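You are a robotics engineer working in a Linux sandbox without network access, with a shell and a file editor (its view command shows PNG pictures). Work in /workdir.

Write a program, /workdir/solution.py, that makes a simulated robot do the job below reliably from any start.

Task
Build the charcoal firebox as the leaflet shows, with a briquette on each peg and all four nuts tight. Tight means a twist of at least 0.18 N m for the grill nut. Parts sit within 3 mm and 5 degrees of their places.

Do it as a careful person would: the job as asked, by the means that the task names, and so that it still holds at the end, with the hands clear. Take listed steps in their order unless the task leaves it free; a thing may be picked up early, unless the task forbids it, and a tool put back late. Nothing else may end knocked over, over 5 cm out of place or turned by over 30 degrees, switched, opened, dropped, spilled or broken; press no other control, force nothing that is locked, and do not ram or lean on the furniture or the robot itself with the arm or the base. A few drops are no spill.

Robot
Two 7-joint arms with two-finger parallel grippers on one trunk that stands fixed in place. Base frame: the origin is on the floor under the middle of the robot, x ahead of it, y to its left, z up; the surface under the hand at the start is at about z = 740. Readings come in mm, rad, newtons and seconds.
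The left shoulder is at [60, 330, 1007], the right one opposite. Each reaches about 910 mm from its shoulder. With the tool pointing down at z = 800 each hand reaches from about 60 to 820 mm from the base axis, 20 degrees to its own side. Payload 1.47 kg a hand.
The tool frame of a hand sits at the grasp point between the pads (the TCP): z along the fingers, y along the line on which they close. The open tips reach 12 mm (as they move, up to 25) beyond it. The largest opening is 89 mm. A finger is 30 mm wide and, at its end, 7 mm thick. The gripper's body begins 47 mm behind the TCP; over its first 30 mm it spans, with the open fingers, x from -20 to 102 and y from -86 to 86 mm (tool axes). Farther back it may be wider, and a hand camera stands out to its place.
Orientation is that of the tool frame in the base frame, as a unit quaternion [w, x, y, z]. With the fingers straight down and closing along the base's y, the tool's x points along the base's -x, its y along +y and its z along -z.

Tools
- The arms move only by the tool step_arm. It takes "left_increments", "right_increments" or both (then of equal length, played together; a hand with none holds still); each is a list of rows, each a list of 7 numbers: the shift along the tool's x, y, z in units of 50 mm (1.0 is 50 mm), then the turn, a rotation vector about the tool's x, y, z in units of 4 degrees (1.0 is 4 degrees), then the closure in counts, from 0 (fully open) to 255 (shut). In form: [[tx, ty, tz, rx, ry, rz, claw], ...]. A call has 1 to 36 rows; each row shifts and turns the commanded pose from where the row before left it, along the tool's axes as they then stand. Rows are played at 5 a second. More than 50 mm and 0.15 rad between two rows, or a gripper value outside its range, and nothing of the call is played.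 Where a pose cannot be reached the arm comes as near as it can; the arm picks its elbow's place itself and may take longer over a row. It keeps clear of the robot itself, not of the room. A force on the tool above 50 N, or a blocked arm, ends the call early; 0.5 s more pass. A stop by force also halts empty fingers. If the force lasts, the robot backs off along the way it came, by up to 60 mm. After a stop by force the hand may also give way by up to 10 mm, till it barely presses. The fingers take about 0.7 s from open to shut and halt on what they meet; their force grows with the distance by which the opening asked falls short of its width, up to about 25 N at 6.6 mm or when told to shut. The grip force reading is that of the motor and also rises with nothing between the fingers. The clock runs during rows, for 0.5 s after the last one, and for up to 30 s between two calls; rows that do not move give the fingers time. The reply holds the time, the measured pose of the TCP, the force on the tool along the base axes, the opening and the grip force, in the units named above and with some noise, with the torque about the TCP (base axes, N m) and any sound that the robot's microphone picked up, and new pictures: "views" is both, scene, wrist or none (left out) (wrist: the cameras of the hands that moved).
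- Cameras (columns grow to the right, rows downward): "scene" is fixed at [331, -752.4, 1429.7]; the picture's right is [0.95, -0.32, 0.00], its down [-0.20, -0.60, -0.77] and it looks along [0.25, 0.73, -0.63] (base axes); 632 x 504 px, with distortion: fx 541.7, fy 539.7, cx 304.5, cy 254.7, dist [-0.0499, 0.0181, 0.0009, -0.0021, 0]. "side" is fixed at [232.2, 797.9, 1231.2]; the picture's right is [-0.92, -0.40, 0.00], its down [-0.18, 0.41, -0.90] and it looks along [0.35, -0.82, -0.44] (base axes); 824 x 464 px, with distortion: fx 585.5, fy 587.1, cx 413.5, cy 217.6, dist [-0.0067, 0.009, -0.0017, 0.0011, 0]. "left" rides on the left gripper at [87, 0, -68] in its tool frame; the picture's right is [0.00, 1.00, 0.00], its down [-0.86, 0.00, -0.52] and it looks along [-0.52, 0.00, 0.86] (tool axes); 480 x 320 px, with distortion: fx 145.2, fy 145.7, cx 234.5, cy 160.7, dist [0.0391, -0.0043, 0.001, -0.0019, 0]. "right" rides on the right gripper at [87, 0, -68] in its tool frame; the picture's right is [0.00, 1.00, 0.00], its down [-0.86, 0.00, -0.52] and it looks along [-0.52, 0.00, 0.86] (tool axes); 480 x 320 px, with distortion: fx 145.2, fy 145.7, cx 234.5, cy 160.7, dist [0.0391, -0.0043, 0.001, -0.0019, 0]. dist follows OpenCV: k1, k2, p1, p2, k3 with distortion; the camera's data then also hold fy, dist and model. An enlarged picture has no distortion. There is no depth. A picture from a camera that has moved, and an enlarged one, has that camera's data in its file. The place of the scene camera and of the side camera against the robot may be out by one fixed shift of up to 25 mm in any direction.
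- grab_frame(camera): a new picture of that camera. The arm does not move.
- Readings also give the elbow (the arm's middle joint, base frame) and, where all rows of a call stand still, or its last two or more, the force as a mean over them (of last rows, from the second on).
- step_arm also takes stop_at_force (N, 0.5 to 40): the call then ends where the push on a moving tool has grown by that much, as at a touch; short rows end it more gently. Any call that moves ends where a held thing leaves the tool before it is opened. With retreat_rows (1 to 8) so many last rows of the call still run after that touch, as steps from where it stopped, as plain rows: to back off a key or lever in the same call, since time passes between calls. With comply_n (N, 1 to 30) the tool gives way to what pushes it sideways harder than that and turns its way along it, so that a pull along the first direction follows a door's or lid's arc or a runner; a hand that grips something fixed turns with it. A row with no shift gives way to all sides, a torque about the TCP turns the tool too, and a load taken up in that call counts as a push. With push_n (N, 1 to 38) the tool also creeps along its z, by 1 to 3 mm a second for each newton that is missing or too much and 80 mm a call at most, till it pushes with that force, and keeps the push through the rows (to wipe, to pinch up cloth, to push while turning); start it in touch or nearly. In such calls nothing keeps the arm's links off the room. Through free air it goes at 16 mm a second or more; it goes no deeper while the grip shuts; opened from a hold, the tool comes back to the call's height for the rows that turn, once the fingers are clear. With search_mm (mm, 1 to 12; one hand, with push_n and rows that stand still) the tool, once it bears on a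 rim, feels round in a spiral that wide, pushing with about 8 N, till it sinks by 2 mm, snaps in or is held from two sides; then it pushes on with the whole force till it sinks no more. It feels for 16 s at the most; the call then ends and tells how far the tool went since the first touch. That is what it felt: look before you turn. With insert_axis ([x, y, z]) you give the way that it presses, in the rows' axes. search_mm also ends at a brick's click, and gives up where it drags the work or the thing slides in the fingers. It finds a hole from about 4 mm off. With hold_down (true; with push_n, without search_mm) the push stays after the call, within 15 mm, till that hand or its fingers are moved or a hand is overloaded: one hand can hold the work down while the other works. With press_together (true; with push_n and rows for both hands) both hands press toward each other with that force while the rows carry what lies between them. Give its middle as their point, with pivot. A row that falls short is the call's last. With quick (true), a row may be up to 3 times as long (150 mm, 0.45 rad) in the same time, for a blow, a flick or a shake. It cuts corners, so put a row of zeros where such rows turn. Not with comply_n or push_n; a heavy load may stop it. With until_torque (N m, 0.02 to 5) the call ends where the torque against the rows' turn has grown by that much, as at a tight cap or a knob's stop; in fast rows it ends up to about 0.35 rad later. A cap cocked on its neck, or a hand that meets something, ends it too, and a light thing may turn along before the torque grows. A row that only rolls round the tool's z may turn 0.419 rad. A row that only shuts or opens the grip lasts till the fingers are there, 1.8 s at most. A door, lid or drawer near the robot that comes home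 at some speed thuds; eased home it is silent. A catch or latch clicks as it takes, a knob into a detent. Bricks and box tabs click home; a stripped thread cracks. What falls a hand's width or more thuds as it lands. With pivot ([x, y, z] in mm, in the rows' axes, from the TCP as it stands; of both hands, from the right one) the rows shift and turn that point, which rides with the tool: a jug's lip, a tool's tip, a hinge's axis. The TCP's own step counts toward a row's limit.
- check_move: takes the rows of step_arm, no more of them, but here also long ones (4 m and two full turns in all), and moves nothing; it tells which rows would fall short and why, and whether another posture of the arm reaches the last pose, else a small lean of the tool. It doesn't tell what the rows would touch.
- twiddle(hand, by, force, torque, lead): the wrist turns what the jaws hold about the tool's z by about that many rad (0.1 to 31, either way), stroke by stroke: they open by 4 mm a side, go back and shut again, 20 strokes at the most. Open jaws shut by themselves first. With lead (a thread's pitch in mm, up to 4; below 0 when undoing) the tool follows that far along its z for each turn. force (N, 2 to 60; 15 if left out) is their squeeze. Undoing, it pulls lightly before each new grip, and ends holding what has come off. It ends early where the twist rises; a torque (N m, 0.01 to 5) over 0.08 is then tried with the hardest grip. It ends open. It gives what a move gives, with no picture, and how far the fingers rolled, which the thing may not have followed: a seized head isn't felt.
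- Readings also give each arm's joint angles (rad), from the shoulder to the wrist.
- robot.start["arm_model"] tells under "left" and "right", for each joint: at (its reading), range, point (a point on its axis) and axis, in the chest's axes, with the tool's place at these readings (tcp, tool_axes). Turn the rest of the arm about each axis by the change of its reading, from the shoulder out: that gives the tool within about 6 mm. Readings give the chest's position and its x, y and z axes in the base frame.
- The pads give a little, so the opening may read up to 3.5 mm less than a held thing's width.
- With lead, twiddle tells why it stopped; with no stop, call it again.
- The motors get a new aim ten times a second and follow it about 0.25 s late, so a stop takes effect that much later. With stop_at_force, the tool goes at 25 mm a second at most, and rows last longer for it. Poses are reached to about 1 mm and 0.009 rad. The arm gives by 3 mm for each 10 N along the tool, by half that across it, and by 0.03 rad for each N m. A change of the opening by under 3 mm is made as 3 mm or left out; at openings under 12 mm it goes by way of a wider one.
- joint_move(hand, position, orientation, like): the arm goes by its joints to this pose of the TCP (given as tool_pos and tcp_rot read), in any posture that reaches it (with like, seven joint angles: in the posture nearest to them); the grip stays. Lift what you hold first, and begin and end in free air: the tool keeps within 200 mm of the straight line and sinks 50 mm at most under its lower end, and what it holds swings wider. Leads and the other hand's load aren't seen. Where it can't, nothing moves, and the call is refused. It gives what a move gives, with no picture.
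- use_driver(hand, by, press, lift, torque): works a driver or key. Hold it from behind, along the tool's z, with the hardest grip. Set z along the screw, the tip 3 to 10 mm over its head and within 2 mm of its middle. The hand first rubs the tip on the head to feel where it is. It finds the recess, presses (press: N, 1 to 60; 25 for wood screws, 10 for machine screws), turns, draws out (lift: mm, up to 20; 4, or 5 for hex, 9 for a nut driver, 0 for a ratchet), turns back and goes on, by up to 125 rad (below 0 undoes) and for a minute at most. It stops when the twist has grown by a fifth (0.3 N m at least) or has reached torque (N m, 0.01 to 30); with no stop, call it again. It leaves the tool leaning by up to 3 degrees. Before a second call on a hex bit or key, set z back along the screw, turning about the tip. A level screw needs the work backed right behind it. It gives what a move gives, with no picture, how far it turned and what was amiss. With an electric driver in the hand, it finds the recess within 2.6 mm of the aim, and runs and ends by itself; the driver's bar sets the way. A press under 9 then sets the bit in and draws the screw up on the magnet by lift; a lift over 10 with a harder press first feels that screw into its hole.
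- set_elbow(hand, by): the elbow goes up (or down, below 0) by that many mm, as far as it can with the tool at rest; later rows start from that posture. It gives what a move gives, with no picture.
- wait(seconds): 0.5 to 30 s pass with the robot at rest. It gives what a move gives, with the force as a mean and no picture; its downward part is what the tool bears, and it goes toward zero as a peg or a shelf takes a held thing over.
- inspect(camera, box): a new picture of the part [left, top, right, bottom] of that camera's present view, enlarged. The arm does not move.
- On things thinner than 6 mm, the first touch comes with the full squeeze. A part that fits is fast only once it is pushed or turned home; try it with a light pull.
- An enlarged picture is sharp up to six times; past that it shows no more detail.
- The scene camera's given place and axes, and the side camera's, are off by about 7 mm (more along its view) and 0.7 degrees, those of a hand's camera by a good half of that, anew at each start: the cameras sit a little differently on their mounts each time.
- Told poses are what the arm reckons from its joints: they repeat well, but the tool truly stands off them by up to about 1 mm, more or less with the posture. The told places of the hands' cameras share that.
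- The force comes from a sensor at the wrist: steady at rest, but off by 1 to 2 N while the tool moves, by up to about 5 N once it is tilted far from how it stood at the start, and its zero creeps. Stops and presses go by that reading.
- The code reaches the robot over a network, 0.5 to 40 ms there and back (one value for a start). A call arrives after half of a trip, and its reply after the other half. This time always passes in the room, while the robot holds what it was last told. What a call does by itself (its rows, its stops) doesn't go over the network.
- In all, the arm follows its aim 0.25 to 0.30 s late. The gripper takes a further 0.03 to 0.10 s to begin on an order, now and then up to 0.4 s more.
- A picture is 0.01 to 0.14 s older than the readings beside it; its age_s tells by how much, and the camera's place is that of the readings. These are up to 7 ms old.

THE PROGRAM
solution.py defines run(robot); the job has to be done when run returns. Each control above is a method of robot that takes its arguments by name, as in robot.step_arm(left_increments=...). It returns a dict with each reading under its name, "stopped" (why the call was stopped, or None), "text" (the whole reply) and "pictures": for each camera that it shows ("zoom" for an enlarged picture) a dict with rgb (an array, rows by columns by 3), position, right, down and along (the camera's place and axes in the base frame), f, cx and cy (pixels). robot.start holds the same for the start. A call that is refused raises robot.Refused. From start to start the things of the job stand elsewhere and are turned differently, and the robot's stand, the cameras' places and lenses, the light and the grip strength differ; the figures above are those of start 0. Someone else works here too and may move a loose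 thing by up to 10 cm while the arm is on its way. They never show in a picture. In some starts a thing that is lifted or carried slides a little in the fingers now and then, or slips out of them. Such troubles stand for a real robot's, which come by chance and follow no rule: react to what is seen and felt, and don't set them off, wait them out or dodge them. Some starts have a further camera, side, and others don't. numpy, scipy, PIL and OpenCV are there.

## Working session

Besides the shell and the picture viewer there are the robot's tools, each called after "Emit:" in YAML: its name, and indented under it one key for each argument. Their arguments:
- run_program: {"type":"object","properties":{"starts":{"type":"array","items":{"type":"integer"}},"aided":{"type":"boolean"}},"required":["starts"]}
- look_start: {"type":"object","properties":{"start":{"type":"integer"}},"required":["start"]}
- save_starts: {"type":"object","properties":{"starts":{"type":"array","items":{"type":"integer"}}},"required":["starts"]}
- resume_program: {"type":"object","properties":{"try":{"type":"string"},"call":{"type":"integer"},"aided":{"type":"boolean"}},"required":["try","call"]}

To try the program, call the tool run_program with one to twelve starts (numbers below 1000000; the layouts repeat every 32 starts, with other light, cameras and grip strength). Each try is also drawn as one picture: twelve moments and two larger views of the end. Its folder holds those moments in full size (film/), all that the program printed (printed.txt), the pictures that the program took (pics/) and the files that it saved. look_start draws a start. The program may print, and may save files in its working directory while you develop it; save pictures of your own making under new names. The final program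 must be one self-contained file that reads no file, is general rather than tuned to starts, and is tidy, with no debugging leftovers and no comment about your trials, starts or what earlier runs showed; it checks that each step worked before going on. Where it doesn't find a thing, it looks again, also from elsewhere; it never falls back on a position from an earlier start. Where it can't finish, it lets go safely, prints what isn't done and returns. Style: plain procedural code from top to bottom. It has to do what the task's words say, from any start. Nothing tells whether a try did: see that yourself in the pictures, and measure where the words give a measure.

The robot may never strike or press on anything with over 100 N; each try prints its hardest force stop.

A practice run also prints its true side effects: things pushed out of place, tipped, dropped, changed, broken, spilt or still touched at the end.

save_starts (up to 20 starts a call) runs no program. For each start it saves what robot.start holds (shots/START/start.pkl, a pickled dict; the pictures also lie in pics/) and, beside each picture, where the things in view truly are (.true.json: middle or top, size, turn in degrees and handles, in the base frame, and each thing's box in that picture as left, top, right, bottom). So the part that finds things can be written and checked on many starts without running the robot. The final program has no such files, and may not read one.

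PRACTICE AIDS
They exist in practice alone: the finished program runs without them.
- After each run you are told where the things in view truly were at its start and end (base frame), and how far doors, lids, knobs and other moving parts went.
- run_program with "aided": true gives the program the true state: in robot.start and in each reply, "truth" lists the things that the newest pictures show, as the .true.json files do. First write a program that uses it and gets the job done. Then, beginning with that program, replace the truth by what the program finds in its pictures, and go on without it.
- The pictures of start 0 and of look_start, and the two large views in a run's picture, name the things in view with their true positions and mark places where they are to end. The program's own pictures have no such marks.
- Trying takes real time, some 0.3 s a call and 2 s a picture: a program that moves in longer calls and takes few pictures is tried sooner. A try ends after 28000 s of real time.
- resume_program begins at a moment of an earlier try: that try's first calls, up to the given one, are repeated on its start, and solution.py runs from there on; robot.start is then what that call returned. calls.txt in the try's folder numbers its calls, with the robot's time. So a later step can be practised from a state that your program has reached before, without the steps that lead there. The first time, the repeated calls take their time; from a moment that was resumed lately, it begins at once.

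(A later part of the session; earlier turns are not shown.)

```bash
cd /workdir && cat src/70_handling.py
```

```text
# ---------------------------------------------------------------- handling parts

OVERHEAD = rot_y(-16) @ downward(180)
WIDE = [115, 35, 355, 195]


def set_opening(hand, width):
    CLAW[hand] = float(np.clip(round((FULL_OPENING - width) / 0.35), 0, 255))
    command("step_arm", **{hand + "_increments": still(hand)})


def shut(hand):
    CLAW[hand] = 255.0
    command("step_arm", **{hand + "_increments": still(hand, 2)})


def feel(hand, goal, step, limit):
    """Goes straight to the goal in short rows; returns whether a push of so many newtons ended that."""
    stopped = play({hand: line(hand, tool(hand), goal, step)}, stop_at_force=limit)
    say("feel", hand, stopped, np.round(tool(hand)[:3, 3] - goal[:3, 3], 1), force(hand))
    return bool(stopped)


def adjust(hand, goal, points=np.zeros((1, 3)), within=0.3):
    """Brings points that ride with the tool over their places at the goal; returns whether the way was free."""
    for tries in range(5):
        here, there = apply(tool(hand), points), apply(goal, points)
        say("adjust", np.round((there - here).mean(0), 2), np.round(np.abs(there - here)[:, :2].max(), 2), np.round(np.degrees(rotvec(goal[:3, :3] @ tool(hand)[:3, :3].T)), 2))
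        twist = rotvec(goal[:3, :3] @ tool(hand)[:3, :3].T)
        if np.linalg.norm(twist[:2]) < 0.01:
            twist[:2] = 0
            if np.linalg.norm((there - here)[:, :2], axis=1).max() < within + 0.06 * tries \
                    and abs((there - here)[:, 2].mean()) < 1.5:
                break
        aim = frame(there.mean(0) - turn(twist) @ here.mean(0), turn(twist)) @ tool(hand)
        if feel(hand, aim, 5.0, 8):
            return False
    return True


def back_off(hand, height):
    play({hand: line(hand, tool(hand), within_reach(hand, shifted(tool(hand), height * UP)), 15.0)})


def come_down(hand, goal):
    """Takes the hand to a pose over its work, the last stretch by feel."""
    travel({hand: shifted(goal, 20 * UP)})
    if feel(hand, goal, 5.0, 7):
        back_off(hand, 25)


def park(hand):
    travel({hand: parking(hand)})


def make_room(hand, *spots):
    """Sends the other hand away if it is near one of the spots where this hand is to work."""
    other = OTHER[hand]
    side = 1 if other == "left" else -1
    for spot in spots:
        away = tool(other)[:3, 3] - spot
        if np.hypot(*away[:2]) < 260 or away[1] * side < 60:
            park(other)
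            return


def views_of(hand, part, directions, distance, facing=None):
    """Pictures of the part by the hand's camera, from as near to each of these directions as it gets."""
    make_room(hand, centre(part))
    pictures = []
    for wanted in directions:
        pose = viewpoint(hand, centre(part), wanted, distance, facing, seen_through=[part])
        if pose is not None:
            travel({hand: pose}, exactly=False)
            pictures.append(photo_of(hand, corners(part), 22))
    if not pictures:
        raise Trouble(f"the {hand} hand finds no place to see the {part['name']} from")
    return pictures


def look_down(spots, height=1140.0):
    """Wide pictures from above; spots gives, for each hand, the point to look down on."""
    travel({hand: within_reach(hand, frame(vec(*spot, height) - OVERHEAD @ CAMERA[:3, 3], OVERHEAD), 15)
            for hand, spot in spots.items()}, exactly=False)
    return [photo(hand, WIDE) for hand in spots]


def refit(part, pictures):
    """Fits a loose part afresh near its known place; returns whether the pictures show it there."""
    forget(part)
    name, pose = part["name"], part["pose"]
    in_slot = "panel" in name and pose[2, 2] > 0.99
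    guesses = leans_in_slot(name, frame(pose[:3, 3], rot_z(heading(pose[:, 0])))) if in_slot else [pose]
    trials = settle(name, best_poses(part, guesses, grid(1.5, 6, 6, 3), pictures, 1.5) + [pose], pictures)
    if name in MOVABLE:
        trials.append(find_at(name, centre(part), pictures, 12))
    if name == "nut" and max(trial["support"] for trial in trials) < 0.55:
        tumbled = [frame(centre(part) - R @ part["middle"], R) for R in EVERY_TILT]
        trials += settle(name, best_poses(part, tumbled, grid(2.0, 14, 14, 10), pictures, 2.0, keep=4), pictures)
    best = best_of(trials, pictures,
                   lambda trial: 0.06 * (in_slot and angle_between(trial["pose"][:3, 2], UP) < SLOT_PLAY[name] + 1))
    right_way_up(best, pictures)
    found = is_there(best, pictures)
    THINGS.append(part)
    say("refit", part["name"], [round(t["support"], 2) for t in trials], np.round(centre(best) - centre(part), 1), fmt(best["pose"]))
    show("refit", pictures, [best], [part])
    if found:
        part["pose"] = best["pose"]
    return found


def examine(hand, part, facing):
    """Looks at a loose part closely from two sides; returns the pictures."""
    toward_arm = heading(LINK[hand] - centre(part))
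    sides = [direction(toward_arm + 70, 25), direction(toward_arm - 70, 25)]
    if part["name"] == "slide":
        edge = heading(part["pose"][:3, 0])
        sides = [direction(edge + 90, 45), direction(edge - 90, 45)]
    pictures = views_of(hand, part, sides, 170 + part["radius"], facing)
    if not refit(part, pictures):
        raise Lost(f"the {part['name']} is not where it was", part)
    return pictures


def straddle(hand, grasp):
    """Brings fingers that open barely wider than a flat part round it: first one, which nudges it along, then both."""
    finger = frame((0, FULL_OPENING / 2, tip_reach(FULL_OPENING)))
    poses = [grasp @ finger @ frame((0, outside, -above), rot_x(tilt)) @ inverse(finger)
             for outside, above, tilt in ((3, 15, 6), (3, 0, 6), (-2, 0, 6), (-6, 0, 0))]
    return adjust(hand, poses[0], within=0.7) and not any(feel(hand, pose, 1.0, 7) for pose in poses[1:])


def reach_for(hand, part, way, pictures=()):
    """Brings the open fingers round the part, after a last look at it from just above."""
    make_room(hand, centre(part))
    grasp = part["pose"] @ way["taking"]
    across = (part["pose"] @ way["holding"])[:3, 1]
    out = -grasp[:3, 2] if "lengthwise" in way else unit(UP - across * across[2])
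    come_down(hand, shifted(grasp, HOVER * out))
    last = photo_of(hand, corners(part))
    before = part["pose"]
    pictures = [p for p in pictures if p["hand"] == hand] + [last]
    refine(part, doubt(1.5, 1.5 if len(pictures) > 1 else 0.2),
           best_poses(part, [part["pose"]], grid(1.0, 4, 4, 2), [last], 1.0), pictures,
           [1.0] * (len(pictures) - 1) + [0.1])
    say("last look", round(support(part, [last]), 2), np.round(gap(part["pose"], before), 1))
    show("last", [last], [part])
    if support(part, [last]) < 0.33:
        raise Lost(f"the {part['name']} is not under the hand", part)
    grasp = part["pose"] @ way["taking"]
    if way["margin"] < 1:
        arrived = straddle(hand, grasp)
    else:
        arrived = adjust(hand, shifted(grasp, (HOVER - 10) * out), within=0.7) \
            and not feel(hand, shifted(grasp, 5 * out), 5.0, 7) and not feel(hand, grasp, 1.7, 7)
    if not arrived:
        feel(hand, shifted(tool(hand), 25 * out), 5.0, 15)
        raise Trouble(f"the fingers met something on their way down to the {part['name']}")


def take(part, plan, pictures):
    """Picks the part up as planned."""
    hand, way = plan["hand"], plan["way"]
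    part["pose"] = plan["start"]
    set_opening(hand, plan["opening"])
    reach_for(hand, part, way, pictures)
    shut(hand)
    say("shut", opening(hand), way["width"])
    if not -3.5 < opening(hand) - way["width"] < way["slack"] or opening(hand) < EMPTY:
        set_opening(hand, plan["opening"])
        feel(hand, drawn_back(tool(hand), 25 * ("lengthwise" in way)), 5.0, 15)
        raise Trouble(f"the fingers missed the {part['name']}")
    swing_back = (part["pose"] @ (np.eye(4) - way["taking"] @ inverse(way["holding"])))[:3, 3] * (1, 1, 0)
    swing_back *= "lengthwise" not in way
    part.update(grip=inverse(way["holding"]), width=way["width"])
    HELD[hand] = part
    play({hand: [shifted(tool(hand), lift * UP + min(1.0, (lift / 14) ** 2) * swing_back) for lift in range(3, 25, 3)]},
         stop_at_force=18)
    back_off(hand, 25)
    glance(hand)


def trust(hand, pictures):
    """How far each camera may stand off its told place, as reckoned from this hand."""
    return [0.05 if picture["hand"] == hand else 1.0 for picture in pictures]


def in_fingers(hand):
    return doubt((1.5, 0.7, 1.5), (1.0, 1.5, 1.0), tool(hand)[:3, :3])


def swayed(hand, pictures, most, turn_step, shifts, step):
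    """The likeliest poses of the held part, if it has turned between the pads by so much and slid by these shifts."""
    part, pad = HELD[hand], tool(hand) @ frame((0, 0, tip_reach(opening(hand)) - 10))
    turned = [pad @ frame(R=rot_y(a)) @ inverse(pad) @ part["pose"] for a in range(-most, most + 1, turn_step)]
    return best_poses(part, turned, shifts @ pad[:3, :3].T, pictures, step)


def check_grip(hand, pictures):
    """Measures how the part sits in the fingers."""
    check_load(hand)
    part = HELD[hand]
    before, pad = part["pose"], tool(hand) @ frame((0, 0, tip_reach(opening(hand)) - 10))
    poses = swayed(hand, pictures, 180 if part["name"] == "nut" else 42, 3, grid(1.5, 24, 0, 27), 1.5)
    refine(part, in_fingers(hand), poses, pictures, trust(hand, pictures))
    right_way_up(part, pictures, trust(hand, pictures))
    slip = inverse(pad) @ part["pose"] @ inverse(before) @ pad
    say("grip", np.round(slip[:3, 3], 1), np.round(np.degrees(rotvec(slip[:3, :3])), 1), round(part["support"], 2))
    part["grip"] = inverse(tool(hand)) @ part["pose"]
    show("grip", pictures, [part])


def glance(hand):
    """Measures the grip by the hand's own camera, unless that sees a panel edge-on."""
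    if "panel" not in HELD[hand]["name"] or HELD[hand]["width"] > 10:
        check_grip(hand, [photo_of(hand, corners(HELD[hand]), 25)])


def let_go(hand):
    part = HELD.pop(hand)
    set_opening(hand, max(part["width"] + (3.4 if part["name"] == "grill" else 6.5), 13))
    back_off(hand, HOVER)


def hand_over(giver, goals):
    """Passes a panel to the other hand, in a grip that suits one of the goals; returns that goal."""
    part, taker = HELD[giver], OTHER[giver]
    park(taker)
    travel({giver: plan_meeting(giver, goals)[0]})
    face = max((part["pose"][:3, 1], -part["pose"][:3, 1]), key=lambda normal: normal @ (-1, 0, 2))
    pose = viewpoint(taker, centre(part), face, 260, seen_through=[part])
    travel({taker: parking(taker) if pose is None else pose}, exactly=False)
    check_grip(giver, [photo_of(hand, corners(part), 30) for hand in HANDS])
    park(taker)
    meeting, holding, goal = plan_meeting(giver, goals)
    travel({giver: meeting})
    set_opening(taker, 20)
    grasp = part["pose"] @ holding
    travel({taker: drawn_back(grasp, 70)})
    say("meeting", fmt(meeting @ frame(R=DOWN)), fmt(grasp @ frame(R=DOWN)), joints(giver), joints(taker))
    if not feel(taker, drawn_back(grasp, 25), 5.0, 6) and adjust(taker, drawn_back(grasp, 25), within=1.0) \
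            and not feel(taker, grasp, 3.0, 5):
        shut(taker)
        say("taken", opening(taker), force(taker), force(giver))
    if EMPTY < opening(taker) < 5:
        part.update(grip=inverse(holding), width=2)
        HELD[taker] = HELD.pop(giver)
    free = giver if taker in HELD else taker
    set_opening(free, min(opening(free) + 12, FULL_OPENING))
    feel(free, drawn_back(tool(free), 70), 5.0, 12)
    park(free)
    if taker not in HELD:
        raise Trouble(f"the {taker} hand missed the {part['name']}")
    return goal
```

```bash
cd /workdir && cat src/80_building.py
```

```text
# ---------------------------------------------------------------- putting parts in

# How far above its seat each part first meets what guides it, and what that is.
ENTRY = {"ash pan": 4, "grate": 7, "briquette": 26, "post": 14, "side panel": 90, "front panel": 90, "slide": 42,
         "grill": 16, "nut": 11.6 - THREAD}
GUIDES = {"grate": "ash pan", "briquette": "grate", "side panel": "post", "front panel": "post",
          "slide": "front panel", "grill": "post", "nut": "post"}
PLATES = ("side panel", "front panel", "slide")
PITCH, TIGHT = 1.0, 0.2
ASIDE = [frame((x, y, 0)) for x, y in ((0, 0), (1.2, 0), (-1.2, 0), (0, 1.2), (0, -1.2))]
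ASIDE_OF_PLATES = [frame((0, y, 0), rot_z(a)) for y, a in
                   ((0, 0), (0.6, 0), (-0.6, 0), (0, 0.9), (0, -0.9), (1.2, 0), (-1.2, 0), (1.9, 0), (-1.9, 0))]


def find_firebox_again(hand):
    """Looks from above for the firebox, first around its old place and then all over the table."""
    park(OTHER[hand])
    spot = centre(hearth())[:2]
    pictures = [p for aside in ((-110, 30), (10, -30)) for p in look_down({hand: spot + aside})]
    keep("firebox", pictures)
    if not find_firebox(pictures) and not any(find_firebox(survey(*manner)) for manner in SURVEYS):
        raise Trouble("the hearth is not to be found")


def find_base_again(hand, base):
    """Lifts the held part away and looks from above for what it is to go into."""
    back_off(hand, HOVER)
    if base is hearth():
        find_firebox_again(OTHER[hand])
    else:
        park(hand)
        rack = named("rack")[0]
        find_again_with_load(rack, look_down({"left": centre(rack)[:2] - (60, 0)}))


def guides_of(name, place):
    reach = {"nut": 10, "side panel": 70, "front panel": 70}.get(name, 100)
    return [part for part in built()
            if part["name"] == GUIDES.get(name) and np.linalg.norm((part["place"] - place)[:2, 3]) < reach]


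def guided(pose, guides):
    """The pose, shifted and turned as far as its guides stand off their places."""
    if not guides:
        return pose
    due, found = [], []
    for part in guides:
        top = part["corners"][part["corners"][:, 2] > part["corners"][:, 2].max() - 45]
        due.append(apply(nearest_alike(part, hearth()["pose"] @ part["place"]), top)[:, :2] @ (1, 1j))
        found.append(apply(part["pose"], top)[:, :2] @ (1, 1j))
    due, found = np.concatenate(due), np.concatenate(found)
    R = rot_z(np.angle(np.vdot(due - due.mean(), found - found.mean()), deg=True))
    return frame(vec(found.mean().real, found.mean().imag, 0) - R @ vec(due.mean().real, due.mean().imag, 0), R) @ pose


def watch(hand, seat, rise):
    """Sets the other hand's camera where it sees this hand's part go in, from its own side."""
    other, part = OTHER[hand], HELD[hand]
    side, T = 1 if other == "left" else -1, seat @ inverse(part["grip"])
    azimuth = side * np.clip(120 + wrap(side * heading(T[:3, 1]) - 120, 180), 75, 140)
    target = apply(seat, part["middle"])
    target[2] = apply(seat, part["corners"])[:, 2].min() + rise - 8
    working = [hand_as_thing(shifted(T, height * UP), part["width"], 10.0) for height in (0, rise, rise + 80)]
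    pose = viewpoint(other, target, direction(azimuth, 55), 330, avoid=working, seen_through=built() + [part])
    travel({other: parking(other) if pose is None else pose}, exactly=False)


def locate(base, parts, pictures, hand, least=0.36):
    """Measures the base, these parts on it and what the hand holds, all against each other.

    Returns whether the pictures show the base near where it was.
    """
    held, astray = [HELD[hand]] if hand in HELD else [], trust(hand, pictures)
    before = base["pose"] = frame(base["pose"][:3, 3], rot_z(heading(base["pose"][:, 0])))
    whole = firebox() if base is hearth() else dict(base, members=[base])
    turned = [before @ frame(R=rot_z(a)) for a in (-1.5, 0, 1.5)]
    poses = best_poses(whole, turned, grid(0.8, 6, 6, 0), pictures, 0.8, keep=2, most=300)
    if refine(whole, doubt((1.5, 1.5, 0.5), (0.1, 0.1, 0.5)), poses, pictures, astray) < least:
        say("base lost", whole["support"]); show("lost", pictures, [whole])
        return False
    base["pose"], seen = whole["pose"], whole["support"]
    follow_hearth()
    for picture in pictures:
        picture.update(told=shifted(picture["told"], picture["shift"]), shift=np.zeros(3))
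    near = np.minimum(astray, 0.3)
    for part in parts:
        refine(part, doubt((1, 1, 0.5), 1), best_poses(part, [part["pose"]], grid(0.7, 4, 4, 0), pictures, 0.7),
               pictures, near)
    for part in held:
        refine(part, in_fingers(hand), swayed(hand, pictures, 4, 1, grid(0.7, 3, 1, 3), 0.7), pictures, near)
    whole = firebox(parts) if base is hearth() else whole
    fit([whole] + parts + held, [doubt((0.7, 0.7, 0.4), (0.1, 0.1, 0.3))] + [doubt((1, 1, 0.5), 1)] * len(parts)
        + [in_fingers(hand)] * len(held), pictures, (2, 1.5, 1, 1), astray)
    base["pose"] = whole["pose"]
    for part in parts:
        part["sits"] = inverse(base["pose"]) @ part["pose"]
    follow_hearth()
    for part in held:
        part["grip"] = inverse(tool(hand)) @ part["pose"]
    say("build", np.round(gap(before, base["pose"]), 2), round(seen, 2), [round(support(p, pictures), 2) for p in parts + held], np.round(pictures[-1]["shift"], 1), [np.round((p["sits"] - p["place"])[:3, 3], 1) for p in parts if "place" in p])
    show("build", pictures, [whole] + parts + held)
    return True


def check_room(hand, seat):
    """Makes sure that the hand, as it now holds the part, can bring it to this seat."""
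    part = HELD[hand]
    T = seat @ inverse(part["grip"])
    room = clearance(T, gripper(part["width"]), surroundings(without(THINGS, part)))
    say("room", round(room, 1), round(spare_reach(hand, T)))
    if not can_reach(hand, T, 0.0) or room < -0.5:
        raise Trouble(f"the {part['name']} sits badly in the fingers")


def line_up(hand, goal):
    """Holds the part over its place and measures both by the cameras of both hands.

    Returns the poses in which the part enters its guides and in which it is seated.
    """
    part, base, rise = HELD[hand], goal["base"], goal["rise"]
    guides = guides_of(part["name"], goal["place"]) if base is hearth() else []
    stand_off = frame((0, -8 if part["name"] == "slide" else 0, 0))
    for least in (0.42, 0.37, 0.32):
        seat = base["pose"] @ goal["place"]
        check_room(hand, seat)
        make_room(hand, seat[:3, 3])
        come_down(hand, shifted(seat, rise * UP) @ stand_off @ inverse(part["grip"]))
        watch(hand, seat, rise)
        mouth = apply(seat, part["middle"])
        mouth[2] = corners(part)[:, 2].min() - APPROACH
        pictures = [photo_of(h, np.r_[corners(part), mouth + grid(45, 45, 45, 0)]) for h in (hand, OTHER[hand])]
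        check_grip(hand, pictures)
        if locate(base, guides, pictures, hand, least if base is hearth() else 0.3):
            seat = base["pose"] @ goal["place"]
            check_room(hand, seat)
            hover = shifted(seat, rise * UP) @ stand_off
            if max(gap(part["pose"], hover)) > 2.5:
                feel(hand, hover @ inverse(part["grip"]), 5.0, 7)
            entry = shifted(guided(seat, guides), (rise - APPROACH) * UP)
            return entry, guided(seat, guides) if part["name"] in ("slide", "grill", "nut") else seat
        find_base_again(hand, base)
    raise Trouble(f"the {base['name']} is not to be seen under the {part['name']}")


def lower(hand, entry, seat):
    """Lowers the held part, trying a little to each side where it meets a rim; returns whether it is seated."""
    part = HELD[hand]
    height = apply(entry, part["corners"])[:, 2]
    leading = apply(part["grip"], part["corners"][height < height.min() + 3])
    depth = entry[2, 3] - seat[2, 3]
    for aside in ASIDE_OF_PLATES if part["name"] in PLATES else ASIDE:
        above = shifted(entry @ aside, 3 * UP)
        if not adjust(hand, above @ inverse(part["grip"]), leading) and part["pose"][2, 3] > above[2, 3] + 3:
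            return False
        lined_up = inverse(above) @ tool(hand)
        met = feel(hand, shifted(above, -(3 + min(7, depth + 2)) * UP) @ lined_up, 1.2, 5)
        say("peck", aside[:2, 3], round(heading(aside[:, 0]), 1), round(part["pose"][2, 3] - entry[2, 3], 1))
        if part["pose"][2, 3] < entry[2, 3] - min(2.5, depth / 2):
            break
        back_off(hand, above[2, 3] - part["pose"][2, 3])
    else:
        return False
    if not met and depth > 12:
        met = feel(hand, shifted(seat, 4 * UP) @ lined_up, 4.0, 6)
    if not met and depth > 5:
        feel(hand, shifted(seat, -2 * UP) @ lined_up, 1.0, 6)
    say("short", round(part["pose"][2, 3] - seat[2, 3], 1))
    return part["pose"][2, 3] < seat[2, 3] + 2


def check_seat(hand, part, base, place, pictures):
    """Measures a part that lies near its place; on the hearth it counts as built in only if it sits right."""
    if not locate(base, [part], pictures, hand) or not is_there(part, pictures):
        return False
    right_way_up(part, pictures)
    distance, angle = misfit(part, base["pose"] @ place)
    say("seat", part["name"], round(support(part, pictures), 2), round(distance, 1), round(angle, 1))
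    if distance > 2.7 or angle > (10 if part["name"] == "nut" else 4.5):
        return False
    if base is hearth():
        part.update(place=place, sits=inverse(base["pose"]) @ part["pose"])
    return True


def put_in(hand, goal):
    """Lowers the held part into its place, lets go, and looks how it sits."""
    part = HELD[hand]
    for tries in range(3):
        if tries == 2:
            find_base_again(hand, goal["base"])
        entry, seat = line_up(hand, goal)
        if lower(hand, entry, seat):
            let_go(hand)
            part["pose"] = seat
            pictures = [photo_of(h, corners(part), 30) for h in (hand, OTHER[hand])]
            check_seat(hand, part, goal["base"], goal["place"], pictures)
            return
        feel(hand, shifted(tool(hand), max(8.0, entry[2, 3] + 10 - part["pose"][2, 3]) * UP), 4.0, 15)
    raise Trouble(f"the {part['name']} would not go in")


def set_down(hand, goal):
    part = HELD[hand]
    make_room(hand, goal["pose"][:3, 3])
    come_down(hand, shifted(goal["pose"], goal["rise"] * UP) @ inverse(part["grip"]))
    glance(hand)
    T = goal["pose"] @ inverse(part["grip"])
    if adjust(hand, shifted(T, 15 * UP), within=1.5) and not feel(hand, shifted(T, 6 * UP), 4.0, 5):
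        feel(hand, shifted(T, -1.5 * UP), 1.0, 3)
    let_go(hand)


def deliver(hand, goal):
    if goal["base"] is AIR:
        put_back(hand)
    elif goal["base"] is TABLE_TOP:
        set_down(hand, goal)
    else:
        put_in(hand, goal)


def put_back(hand):
    """Frees the hand of a part that it cannot put in as it holds it."""
    part = HELD[hand]
    glance(hand)
    grip, around = inverse(part["grip"]), surroundings(without(THINGS, part))
    as_held = options_at(part, TABLE_TOP, resting(part["name"], part["pose"][:3, :3], free_spot(part), TABLE), 30, 200)
    seats = [option for name, place in STEPS[len(built()):][:1] if name == part["name"]
             for option in options_at(part, hearth(), place, ENTRY[name] + APPROACH, 60)]
    options = ways_back(part) + (seats if part["name"] in RESCUES else as_held)
    goal = roomiest(ranked(hand, grip, options), grip, part["width"], [3.0], around)[1]
    if goal is None and part["name"] in RESCUES:
        hand, goal = OTHER[hand], hand_over(hand, options)
    deliver(hand, goal or as_held[0])


def lay_down(hand):
    """Lowers the part, as it is held, on a bare spot nearby till something bears it, and lets go."""
    part = HELD[hand]
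    aside = (free_spot(part, near=centre(part)[:2]) - centre(part)) * (1, 1, 0)
    play({hand: route(hand, shifted(tool(hand), aside)) or [tool(hand)]})
    feel(hand, shifted(tool(hand), (TABLE - corners(part)[:, 2].min()) * UP), 4.0, 4)
    let_go(hand)


def screw_down(hand):
    """Turns the nut between the open fingers till it is tight; returns whether the twist was reached."""
    for lead in (PITCH, PITCH, PITCH, 0.0):
        reply = command("twiddle", hand=hand, by=14.0, lead=lead, torque=TIGHT, force=60.0 if lead == 0 else 15.0)
        say("twiddle", reply["stopped"], reply["text"].split("chest axes")[1].split("\n", 1)[1].replace("\n", " / "))
        if "torque" in (reply["stopped"] or ""):
            reply = command("twiddle", hand=hand, by=1.2, torque=1.3 * TIGHT, force=60.0)
            say("twiddle", reply["stopped"], reply["text"].split("chest axes")[1].split("\n", 1)[1].replace("\n", " / "))
            return True
    return False


def side_views(hand, part):
    """Pictures of a part on the hearth from two sides."""
    toward_arm = heading(LINK[hand] - centre(part))
    slant = 50 if part["name"] == "nut" else 35
    return views_of(hand, part, [direction(toward_arm + a, slant) for a in (-45, 45)], 180 + 1.5 * part["radius"])


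def tighten(nut):
    """Screws down a nut that is set on its stud, and looks whether it went all the way."""
    home = shifted(nut["place"], -THREAD * UP)
    way = grips(25.5, ACROSS, (0, 0, 9), (0,), (5.5,))[0]
    upright = options_at(nut, hearth(), shifted(home, (nut["sits"] - home)[:3, 3]), HOVER)
    choices = [(cost + np.linalg.norm(tool(hand)[:3, 3] - centre(nut)) / 20, hand, option["pose"])
               for hand in HANDS for cost, option in ranked(hand, way["holding"], upright)]
    if not choices:
        raise Trouble("no hand gets at the nut")
    _, hand, nut["pose"] = min(choices, key=lambda choice: choice[0])
    park(OTHER[hand])
    set_opening(hand, 36)
    reach_for(hand, nut, way)
    twisted = screw_down(hand)
    back_off(hand, HOVER)
    pictures = side_views(hand, nut)
    poses = best_poses(nut, [hearth()["pose"] @ home], grid(0.8, 3, 3, 8), pictures, 0.8)
    refine(nut, doubt(1.0, 0.2), poses, pictures)
    nut["sits"] = inverse(hearth()["pose"]) @ nut["pose"]
    locate(hearth(), [nut], pictures, hand)
    say("nut", twisted, round(nut["support"], 2), np.round((nut["sits"] - home)[:3, 3], 1))
    if not twisted or abs(nut["sits"][2, 3] - home[2, 3]) > 2.7:
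        raise Trouble("a nut is not tight yet")
    nut["tight"] = True
```

```bash
cd /workdir && cat src/85_survey.py
```

```text
# ---------------------------------------------------------------- the job

STATIONS = [((470, 470), (480, -90)), ((730, 450), (740, -100)), ((730, 180), (760, -370)), ((470, 180), (480, -370))]
SURVEYS = [(vec(0, 0), 1140.0), (vec(-70, 60), 1100.0), (vec(-30, -70), 1170.0)]
HANDY = 525.0   # with the hearth so far ahead, a hand that points straight down reaches all of it
HOOK_OPENING, HOOK_GAP = 60.0, 7.0


def survey(aside, height):
    """Pictures of the whole table."""
    return [picture for spots in STATIONS for picture in look_down(dict(zip(HANDS, aside + spots)), height)]


def calibrate(overview):
    """Finds how the cameras sit on the hands, from the hearth seen at three turns of each wrist."""
    base, pictures = hearth(), []
    base["pose"] = facing_robot(base)
    for hand, side in zip(HANDS, (1, -1)):
        for azimuth, slant, yaw in ((90, 28, 90), (180, 10, 180), (180, 35, 270)):
            pictures += views_of(hand, base, [direction(azimuth * side, slant)], 300, frame(R=downward(yaw * side)))
    fit([base], [ON_LEVEL], pictures, (16, 12, 8, 6, 4, 2.5, 1.5, 1), mounts=True)
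    fit([base], [ON_LEVEL], pictures + overview, (3, 2, 1.5, 1, 1), mounts=True)
    say("calibrate", [round(support(base, [p]), 2) for p in pictures], fmt(base["pose"]), [fmt(m) for m in MOUNT.values()])
    return pictures


def take_stock(aside, height):
    """Looks the table over and finds what stands on it."""
    THINGS.clear()
    MOUNT.update({hand: frame() for hand in HANDS})
    overview = survey(aside, height)
    find_table(overview)
    find_clutter(overview)
    if not find("hearth", overview, at_once=1):
        raise Trouble("the hearth is not to be seen")
    close_ups = calibrate(overview)
    if min(support(hearth(), [picture]) for picture in close_ups) < 0.3:
        raise Trouble("the close pictures of the hearth do not agree")
    find_rack(overview)
    for name in ("post", "front panel", "side panel"):
        find_in_slots(name, overview, 0.3)
    find_board(overview)
    if not named("rack") or not named("grill"):
        raise Trouble("the rack and the grill are not both to be seen")
    fixed = named("hearth") + named("rack") + named("board")
    fit(fixed, [ON_LEVEL] * len(fixed), close_ups + overview, (3, 2, 1.5, 1, 1), mounts=True)
    for name in MOVABLE:
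        find_parts(name, overview)


def look_everywhere(name, last_seen=()):
    """Looks the whole table over again, from one set of places after another, till a loose part of this kind shows."""
    for manner in SURVEYS:
        pictures = survey(*manner)
        say("look everywhere", name); keep("everywhere", pictures, name, last_seen)
        find_firebox(pictures)
        for board in named("rack") + named("board"):
            find_again_with_load(board, pictures)
        for part in loose(*MOVABLE):
            views = best_pictures(centre(part), pictures)
            if views and not refit(part, views):
                forget(part)
        for other in {name, *MOVABLE}:
            find_parts(other, pictures, last_seen if other == name else ())
        if loose(name):
            return


def find_again(part):
    """Looks for a part around the spot where it was last, and then all over the table."""
    name, spot = part["name"], centre(part)
    hand = "left" if spot[1] > 40 else "right"
    make_room(hand, spot)
    pictures = [p for aside in ((-70, 50), (-10, -50), (50, 40)) for p in look_down({hand: spot[:2] + aside}, 1070.0)]
    say("look around", name, spot); keep("around", pictures, name, [spot])
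    for board in named("rack") + named("board"):
        if np.linalg.norm(centre(board) - spot) < board["radius"]:
            find_again_with_load(board, pictures)
    if not find_parts(name, pictures, [spot]):
        look_everywhere(name, [spot])


def lift_clear():
    """Lifts the hands straight up out of their work."""
    for hand in HANDS:
        if clearance(tool(hand), riding(hand), surroundings(without(THINGS, HELD.get(hand)))) < 15:
            feel(hand, within_reach(hand, shifted(tool(hand), HOVER * UP)), 5.0, 18)


def attempt(step, *arguments):
    """Does a step; after trouble it frees the hands and finds what was lost. Returns whether the step went well."""
    lost = []
    for mishaps in range(6):
        try:
            if not mishaps:
                step(*arguments)
                return True
            lift_clear()
            for hand in list(HELD):
                (put_back if mishaps < 4 else lay_down)(hand)
            while lost:
                find_again(lost.pop())
            return False
        except Lost as loss:
            print(f"Looking again, as {loss.args[0]}.")
            forget(loss.args[1])
            lost.append(loss.args[1])
        except Trouble as trouble:
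            print(f"Trying again, as {trouble}.")
    return False


def move(part, goals):
    """One pick and place that brings the part to one of the goals, or to a stop on the way there."""
    plan = next_move(part, goals)
    hand = plan["hand"] if plan else "left" if centre(part)[1] > 0 else "right"
    pictures = examine(hand, part, plan["start"] @ plan["way"]["taking"] if plan else None)
    plan = next_move(part, goals, [hand]) or any_move(part)
    if not plan:
        raise Trouble(f"no hand gets at the {part['name']}")
    say("plan", part["name"], plan["hand"], round(plan["cost"], 1), plan["opening"], fmt(plan["start"] @ plan["way"]["taking"] @ frame(R=DOWN)), plan["goal"]["base"]["name"], fmt(plan["goal"].get("pose", part["pose"]) @ plan["way"]["holding"] @ frame(R=DOWN)))
    try:
        take(part, plan, pictures)
        deliver(plan["hand"], plan["goal"])
    except Trouble as trouble:
        if not isinstance(trouble, Lost):
            SETBACKS.append((plan["hand"], plan["way"]))
        raise


def standing_in(zone, parts):
    return [part for part in parts if distances(apply(part["pose"], part["cloud"]), zone["solids"]).min() < 0]


def zone_around(points, margin):
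    """The space over these points and so far around them."""
    rim = cv2.convexHull((points[:, None, :2] + polygon(margin, 8)).reshape(-1, 2).astype(np.float32))[:, 0]
    return {"pose": frame(), **kind(prism(rim.astype(float), TABLE - 10, TABLE + 100, ""), spacing=50.0)}


def clear_away(zone, names):
    """Sets a loose part of these kinds that lies in the zone down elsewhere; returns whether there was one."""
    blocking = standing_in(zone, loose(*names))
    for part in blocking[:1]:
        move(part, [o for _, options in stopovers(part, [zone]) for o in options if o["base"] is TABLE_TOP])
    return bool(blocking)


def free_pull():
    """The longest useful shift of the hearth toward the robot that leaves the boards and the cloth alone, or None."""
    outline, fixed = corners(hearth()), named("rack") + named("board") + named("cloth")
    for pull, aside in itertools.product(np.arange(centre(hearth())[0] - HANDY, 40, -10), (0, 12, -12, 24, -24)):
        shift = vec(-pull, aside, 0)
        if not standing_in(zone_around(np.r_[outline + 0.1 * shift, outline + shift], 5.0), fixed):
            return shift
    return None


def best_hook(shift):
    """The hand, and its pose on the hearth, to pull the hearth by its far edge with both fingers; or None."""
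    base, touch, choices = hearth(), vec(-16, 0, tip_reach(HOOK_OPENING) - 18), []
    around = surroundings(without(THINGS, base))
    for hand, lean, aside in itertools.product(HANDS, range(0, 41, 8), (0, -12, 12)):
        R = rot_x(lean) @ downward(-90)
        hook = frame(vec(aside, 75 + HOOK_GAP, 26) - R @ touch, R)
        T = base["pose"] @ hook
        room = min(clearance(shifted(T, height * UP), gripper(HOOK_OPENING), around) for height in (0, HOVER))
        cost = strain(hand, T, HOVER + 20) + strain(hand, shifted(T, shift), HOVER) \
            + abs(aside) / 4 + 2 * max(0.0, 7 - room)
        say("hook", hand, lean, aside, round(room, 1), round(cost, 1)) if not aside else None
        if room > 1 and cost < math.inf:
            choices.append((cost, hand, hook))
    return min(choices, key=lambda choice: choice[0])[1:] if choices else None


def draw_hearth_near():
    """Slides a hearth that stands too far off toward the robot; returns whether there was anything to do."""
    base, shift = hearth(), free_pull()
    choice = None if shift is None else best_hook(shift)
    if choice is None:
        return False
    if clear_away(zone_around(np.r_[corners(base), corners(base) + shift], 20.0), MOVABLE):
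        return True
    hand, hook = choice
    make_room(hand, centre(base), centre(base) + shift)
    set_opening(hand, HOOK_OPENING)
    come_down(hand, shifted(base["pose"] @ hook, HOVER * UP))
    if locate(base, [], [photo_of(hand, corners(base))], hand, 0.42):
        start, behind = base["pose"] @ hook, HOOK_GAP * base["pose"][:3, 1]
        if not feel(hand, start, 3.0, 6):
            feel(hand, shifted(start, shift - behind), 5.0, 25)
            say("drawn", force(hand), shift, (tool(hand) - start)[:3, 3])
            feel(hand, shifted(tool(hand), behind), 3.0, 10)
            base["pose"] = shifted(base["pose"], (tool(hand) - start)[:3, 3] * (1, 1, 0))
            follow_hearth()
        back_off(hand, HOVER)
    find_firebox_again(hand)
    return True


def part_at(name, place):
    """The part that is built in at this place, or None."""
    return next((part for part in built() if part["name"] == name
                 and np.allclose(*[apply(T, part["middle"]) for T in (part["place"], place)])), None)


def steps_left():
    parts = [part_at(name, place) for name, place in STEPS]
    return [step for step, part in zip(STEPS, parts) if not part or part["name"] == "nut" and "tight" not in part]


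def advance(name, place):
    """Does the next thing that this step needs."""
    if part_at(name, place):
        tighten(part_at(name, place))
        return
    for part in loose(name):
        if misfit(part, hearth()["pose"] @ place)[0] < 10:
            hand = "left" if centre(part)[1] > 0 else "right"
            if not check_seat(hand, part, hearth(), place, side_views(hand, part)):
                move(part, options_at(part, hearth(), place, ENTRY[name] + APPROACH))
            return
    if not loose(name):
        look_everywhere(name)
        return
    if name == "slide" and any(clear_away(zone_around(corners(stand), 18.0), ("briquette", "nut"))
                               for stand in named("slide's stand")):
        return
    parts = sorted(loose(name), key=lambda part: centre(part)[0])
    goals = options_at(parts[0], hearth(), place, ENTRY[name] + APPROACH)
    move(next((part for part in parts if next_move(part, goals)), parts[0]), goals)


def do_step(name, place):
    """Works at one step of the leaflet, afresh after each mishap; returns whether it got done."""
    SETBACKS.clear()
    for _ in range(6):
        if free_pull() is not None:
            attempt(draw_hearth_near)
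    for tries in range(1, 16):
        attempt(advance, name, place)
        if not steps_left() or steps_left()[0][1] is not place:
            return True
        if tries % 5 == 0:
            attempt(look_everywhere, name)
    return False


def run(robot):
    chest = vec(*robot.start["chest position"])
    LINK.update(robot=robot, left=chest + (60, 330, 0), right=chest + (60, -330, 0), lenses=robot.start["pictures"])
    READING.update(robot.start)
    CLAW.update(left=0.0, right=0.0)
    if any(attempt(take_stock, *manner) for manner in SURVEYS):
        while steps_left() and do_step(*steps_left()[0]):
            pass
    for hand in list(HELD):
        attempt(lay_down, hand)
    for hand in HANDS:
        attempt(park, hand)
    if steps_left():
        print(f"Not done: {', '.join(name for name, _ in steps_left())}.")
    else:
        print("The firebox is built and its four nuts are tight.")
```

```bash
cd /workdir && cat dev/lib.py dev/t_way2.py dev/synth.py dev/go.sh; cat dev/dbg.py | head -90; ls runs/045_start132 | sed 's/_[0-9]*_/_N_/' | sort | uniq -c | sort -rn | head; nproc
```

```text
import sys,glob,pickle,json,time
sys.path.insert(0,'/workdir/dev')
from mos import mosaic
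for _f in sorted(glob.glob("/workdir/src/*.py")): exec(compile(open(_f).read(),_f,'exec'))
np.set_printoptions(precision=2,suppress=True,linewidth=170)
def bright(rgb,g=0.6): return (255*(rgb[...,::-1]/255.)**g).astype(np.uint8)
def overlay(picture,parts,scale=1.0,label=None):
    im=cv2.resize(bright(picture['rgb']),None,fx=scale,fy=scale,interpolation=cv2.INTER_CUBIC)
    for part in parts:
        if not len(part['edges']): continue
        e=visible_edges(part,picture,blockers_of(part,picture,parts))
        for u in project(picture,apply(part['pose'],e[:,:3])):
            cv2.circle(im,tuple(np.round(((u+.5)*scale-.5)*16).astype(int)),9,(0,255,0) if part['colour']=='red' else (0,0,255),-1,cv2.LINE_AA,4)
    if label: cv2.putText(im,label,(3,14),0,0.45,(0,255,255),1)
    return im
SHOWN=[]
def say(*a): print(*a)
def show(ims,cols=3,out='/workdir/pics/a.png',skip=()):
    if isinstance(ims,str):
        keep=list(THINGS); THINGS[:]=without(THINGS,*skip); SHOWN.extend(overlay(p,out,label=ims) for p in cols); THINGS[:]=keep
    else: cv2.imwrite(out,mosaic(ims,cols))
def fmt(T): return '%s tilt %.1f yaw %.1f'%(np.round(T[:3,3],1),angle_between(T[:3,2],UP),heading((turn(-swing(UP,T[:3,2]))@T[:3,:3])[:,0]))
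LINK.update(left=vec(60,330,1007),right=vec(60,-330,1007))
NAMES={'cast iron hearth':'hearth','corner post':'post','draft slide':'slide','fire grate':'grate','hex briquette':'briquette'}
def surveys(): return sorted(glob.glob('/workdir/runs/009_*/survey.pkl')+glob.glob('/workdir/runs/010_*/survey.pkl'))
def load(f):
    D=pickle.load(open(f,'rb')); THINGS.clear()
    for h in HANDS: MOUNT[h]=frame()
    for p in D['survey']+D['cal']: developed(p)
    D['truth']=list({(t['name'],tuple(t['centre'])):dict(t,name=NAMES.get(t['name'],t['name'])) for t in D['truth']}.values())
    D['start']=f.split('start')[-1].split('/')[0]
    return D
def truthcal(D):
    H=[t for t in D['truth'] if t['name']=='hearth'][0]
    h=thing('hearth',frame((*H['centre'][:2],740),rot_z(H['yaw'])))
    for p in D['cal']+D['survey']: p['shift']=np.zeros(3)
    fit([h],[doubt((30,30,.5),(.1,.1,10))],D['cal'],(16,12,8,6,4,2.5,1.5,1,1),mounts=True)
    return h,H
def ortho(pics,z=748,step=2.0,box=(230,1000,-620,760)):
    x,y=np.meshgrid(np.arange(box[1],box[0],-step),np.arange(box[3],box[2],-step),indexing='ij')
    P=np.stack([x,y,np.full_like(x,z)],-1); best=np.full(x.shape,1e9); out=np.zeros(x.shape+(3,),np.uint8)
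    for p in pics:
        uv=project(p,P).astype(np.float32); d=np.linalg.norm(P[...,:2]-camera(p)[:2,3],axis=2); ok=inside(p,uv)&(d<best)
        out[ok]=cv2.remap(bright(p['rgb']),uv,None,cv2.INTER_LINEAR)[ok]; best[ok]=d[ok]
    return out
class _U(pickle.Unpickler):
    def persistent_load(self,i): return KINDS[i[0]][i[1]]
def keep(*a): pass
def case(f):
    D=_U(open(glob.glob(f if f[0] in './' else '/workdir/runs/'+f)[0],'rb')).load(); ON_TABLE[:]=D.get('ON_TABLE',True); THINGS[:]=D['THINGS']; HELD.clear(); HELD.update(D['HELD']); MOUNT.update(D['MOUNT']); READING.clear(); READING.update(D['READING']); WOOD.update(D['WOOD']); CLAW.update(D['CLAW']); LINK['lenses']=D['lenses']
    for t in THINGS:
        if t['name'] in KINDS: t.update(KINDS[t['name']])
    for a in D['args']:
        if isinstance(a,list):
            for p in a:
                if isinstance(p,dict) and 'rgb' in p: developed(p)
    return D['args']
from t_way import *
import lib
def say(*a):
    if a[0] in ('way up',): print('      ',*a)
lib.say=say
ims=[]
for run,st,z,ex,last,gl in (('046_start149',914,749,(985,987),991,998),('046_start153',881,757,(949,953),None,None),('046_start153',881,757,(990,992),998,1006),('046_start151',839,872,(950,953),958,965),('046_start151',839,872,(935,937),941,None),('046_start151',839,875,(987,989),993,1000),('046_start151',839,875,(981,984),None,None),('046_start149',914,749,(961,963),967,974),('046_start153',881,749,(892,894),898,906)):
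    case('%s/state_%04d.pkl'%(run,st)); P=[pic(run,n,'left') for n in ex]; spot=np.mean([hit(p,z) for p in P],0)
    part=thing('nut',frame(spot-(0,0,7))); THINGS.append(part); t=time.time(); ok=refit(part,P)
    print(run[-3:],ex,ok,fmt(part['pose']),round(support(part,P),2),'%.1fs'%(time.time()-t)); ims+=[overlay(p,[part]) for p in P]
    goals=options_at(part,hearth(),STEPS[len(built())][1],ENTRY['nut']+APPROACH); t=time.time(); plan=next_move(part,goals)
    print('     plan',plan and (plan['hand'],round(plan['cost']),fmt(plan['start']@plan['way']['taking']@frame(R=DOWN)),plan['goal']['base']['name'],fmt(plan['goal']['pose']),fmt(plan['goal']['pose']@plan['way']['holding']@frame(R=DOWN))),'%.1fs'%(time.time()-t))
show([cv2.resize(i[40:280,120:360],None,fx=.75,fy=.75,interpolation=cv2.INTER_AREA) for i in ims],8)
from lib import *
import lib
def pic(run,n,hand=None,width=88.8):
    f=glob.glob('/workdir/runs/%s/pics/%03d_zoom.json'%(run,n))[0]; p=json.load(open(f))
    p['rgb']=cv2.imread(f[:-4]+'png')[...,::-1].copy()
    axes=Rotation.from_matrix(np.c_[p['right'],p['down'],p['along']]).as_matrix(); told=frame(p['position'],axes); T=told@inverse(CAMERA)
    p.update(hand=hand,told=told,shift=np.zeros(3),hands=placed_solids(screen(width),T),tool=T)
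    return developed(p)
def numbers(run): return sorted(int(f.split('/')[-1].split('_')[0]) for f in glob.glob('/workdir/runs/%s/pics/*_zoom.json'%run))
def stock(run):
    N=numbers(run); THINGS.clear()
    for h in HANDS: MOUNT[h]=frame()
    S=[pic(run,n,HANDS[i%2]) for i,n in enumerate(N[:8])]; C=[pic(run,n,HANDS[i//3]) for i,n in enumerate(N[8:14])]
    for a,b in zip(S[::2],S[1::2]): a['hands']=b['hands']=a['hands']+b['hands']
    import s3
    for k in ('THINGS','MOUNT','WOOD','ON_TABLE'): assert getattr(s3,k) is globals()[k]
    s3.detect(dict(survey=S,cal=C))
_IDS={id(v):(n,k) for n,m in KINDS.items() for k,v in m.items() if k in ('edges','solids','corners','cloud','shape','alike') and type(v) is not tuple or k=='shape'}
class _P(pickle.Pickler):
    def persistent_id(self,o): return _IDS.get(id(o))
def synth(run,nbuilt,x,y,yaw,call,claw=(200.,200.),drop=()):
    stock(run)
    hearth()['pose']=frame((x,y,TABLE),rot_z(wrap(yaw+90,90)-90))
    for name,place in STEPS[:nbuilt]:
        for p in loose(name): forget(p)
        sits=shifted(place,-THREAD*UP) if name=='nut' else place
        THINGS.append(dict(thing(name,hearth()['pose']@sits),place=place,sits=sits,**({'tight':True} if name=='nut' else {})))
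    for p in loose(*drop): forget(p)
    _P(open('/workdir/runs/%s/state_%04d.pkl'%(run,call),'wb')).dump(dict(args=(),THINGS=THINGS,HELD={},MOUNT=MOUNT,READING={},WOOD=WOOD,CLAW=dict(zip(HANDS,claw)),ON_TABLE=ON_TABLE,count=call,lenses={h:json.load(open('/workdir/runs/%s/pics/000_%s.json'%(run,h))) for h in HANDS}))
if __name__=='__main__':
    synth('046_start149',18,536,133,163,914,drop=['nut'])
    synth('046_start151',19,560,1,-76,839,drop=['nut'])
    synth('046_start153',19,532,47,-174,881,drop=['nut'])
    synth('046_start155',14,533,-46,176,784,drop=['slide'])
#!/bin/sh
# go.sh LAST [run call] : build a logged test that stops once LAST parts are in; with run+call it resumes there
cd /workdir; f=None
if [ -n "$2" ]; then d=$(ls -d runs/$2*); f=$(printf "'%s/state_%04d.pkl'" /workdir/$d $3); fi
echo "RESUME,LAST=$f,$1" > dev/cfg.py; dev/build.sh dev/dbg.py dev/cfg.py $EXTRA


import pickle, time, traceback, builtins
np.set_printoptions(precision=2,suppress=True,linewidth=200,legacy='1.25')
COUNT=[0]
_command=command
def command(name,**a):
    COUNT[0]+=1
    r=_command(name,**a)
    if r.get('stopped') and 'as much as was asked' not in r['stopped'] and 'twist' not in r['stopped']: say('STOPPED',name,r['stopped'][:200])
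    extra=[l for l in r.get('text','').split('\n') if l and not l.startswith(('t:','left_','right_','chest','stopped','fingers rolled','strokes','left joints allow','right joints allow','stops so far'))] if name!='inspect' else []
    if extra: say('TEXT',' / '.join(extra)[:260])
    return r
def force(hand): return vec(*READING[hand + "_wrist_force"])
def say(*a):
    with open('log.txt','a') as f: builtins.print('%4d %6.1f'%(COUNT[0],READING.get('t',0)),*a,file=f)
def print(*a): builtins.print(*a); say('PRINT',*a)
def fmt(T): return '%s tilt %.1f yaw %.1f'%(np.round(T[:3,3],1),angle_between(T[:3,2],UP),heading((turn(-swing(UP,T[:3,2]))@T[:3,:3])[:,0]))
def show(tag,pictures,parts,skip=()):
    ims=[]; keep=list(THINGS); THINGS[:]=without(THINGS,*skip)
    for p in pictures:
        im=(255*(p['rgb'][...,::-1]/255.)**.6).astype(np.uint8).copy()
        for part in parts:
            e=visible_edges(part,p,blockers_of(part,p,parts))
            for u in project(p,apply(part['pose'],e[:,:3])):
                cv2.circle(im,tuple(np.round(u*16).astype(int)),9,(0,255,0) if part['colour']=='red' else (0,0,255),-1,cv2.LINE_AA,4)
        ims.append(im)
    THINGS[:]=keep
    cv2.imwrite('v%04d_%s.jpg'%(COUNT[0],tag),np.hstack(ims),[1,88])
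_IDS={id(v):(n,k) for n,m in KINDS.items() for k,v in m.items() if k in ('edges','solids','corners','cloud','shape','alike') and type(v) is not tuple or k=='shape'}
class _P(pickle.Pickler):
    def persistent_id(self,o): return _IDS.get(id(o))
class _U(pickle.Unpickler):
    def persistent_load(self,i): return KINDS[i[0]][i[1]]
def slim(o):
    if isinstance(o,dict) and 'rgb' in o: return {k:v for k,v in o.items() if k not in ('soft','maps','colours')}
    if isinstance(o,(list,tuple)): return type(o)(slim(v) for v in o)
    if isinstance(o,dict) and "pose" not in o: return {k:slim(v) for k,v in o.items()}
    return o
def save(path,a=()):
    _P(open(path,'wb')).dump(dict(args=slim(a),THINGS=THINGS,HELD=HELD,MOUNT=MOUNT,READING=READING,WOOD=WOOD,CLAW=CLAW,ON_TABLE=ON_TABLE,count=COUNT[0],lenses={h:{q:LINK['lenses'][h][q] for q in ('f','cx','cy')} for h in HANDS}))
def dump(tag): save('state_%04d.pkl'%COUNT[0]); say('STATE',tag)
def keep(tag,*a): save('case_%04d_%s.pkl'%(COUNT[0],tag),a)
def restore(path):
    D=_U(open(path,'rb')).load()
    for t in D['THINGS']:
        if t['name'] in KINDS: t.update(KINDS[t['name']])
    THINGS[:]=D['THINGS']; MOUNT.update(D['MOUNT']); CLAW.update(D['CLAW']); HELD.update(D['HELD']); WOOD.update(D['WOOD']); ON_TABLE[:]=D['ON_TABLE']; COUNT[0]=D['count']
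    LINK['lenses']=D.get('lenses',{h:{'f':145.2,'cx':234.5,'cy':160.7} for h in HANDS})
def recorded(f):
    def g(*a,**k):
        keep(f.__name__,*a); return f(*a,**k)
    return g
for _n in ('locate','check_grip','refit','find_table','calibrate'): globals()[_n]=recorded(globals()[_n])
_take_stock,_do_step,_run,_advance,_draw=take_stock,do_step,run,advance,draw_hearth_near
class Enough(Exception): pass
def take_stock(*a):
    if RESUME: restore(RESUME)
    else:
        _take_stock(*a); dump('stock'); say('THINGS',[(t['name'],np.round(centre(t)).astype(int).tolist()) for t in THINGS])
def do_step(name,place):
    if len(STEPS)-len(steps_left())>=LAST: raise Enough()
    say('STEP',len(STEPS)-len(steps_left()),name)
    return _do_step(name,place)
def advance(name,place):
    dump('advance '+name); return _advance(name,place)
def draw_hearth_near():
    dump('draw'); return _draw()
import glob
def run(robot):
    robot.start.setdefault('pictures',{})
    try: _run(robot)
    except Enough: pass
    except Exception:
        say(traceback.format_exc()); keep('crash'); builtins.print(traceback.format_exc()[-300:])
     48 case_N_locate.pkl
     40 case_N_check_grip.pkl
     22 case_N_refit.pkl
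      2 case_N_firebox.pkl
      1 v0817_build.jpg
      1 v0802_last.jpg
      1 v0796_build.jpg
      1 v0790_grip.jpg
      1 v0790_build.jpg
      1 v0785_grip.jpg
2
```

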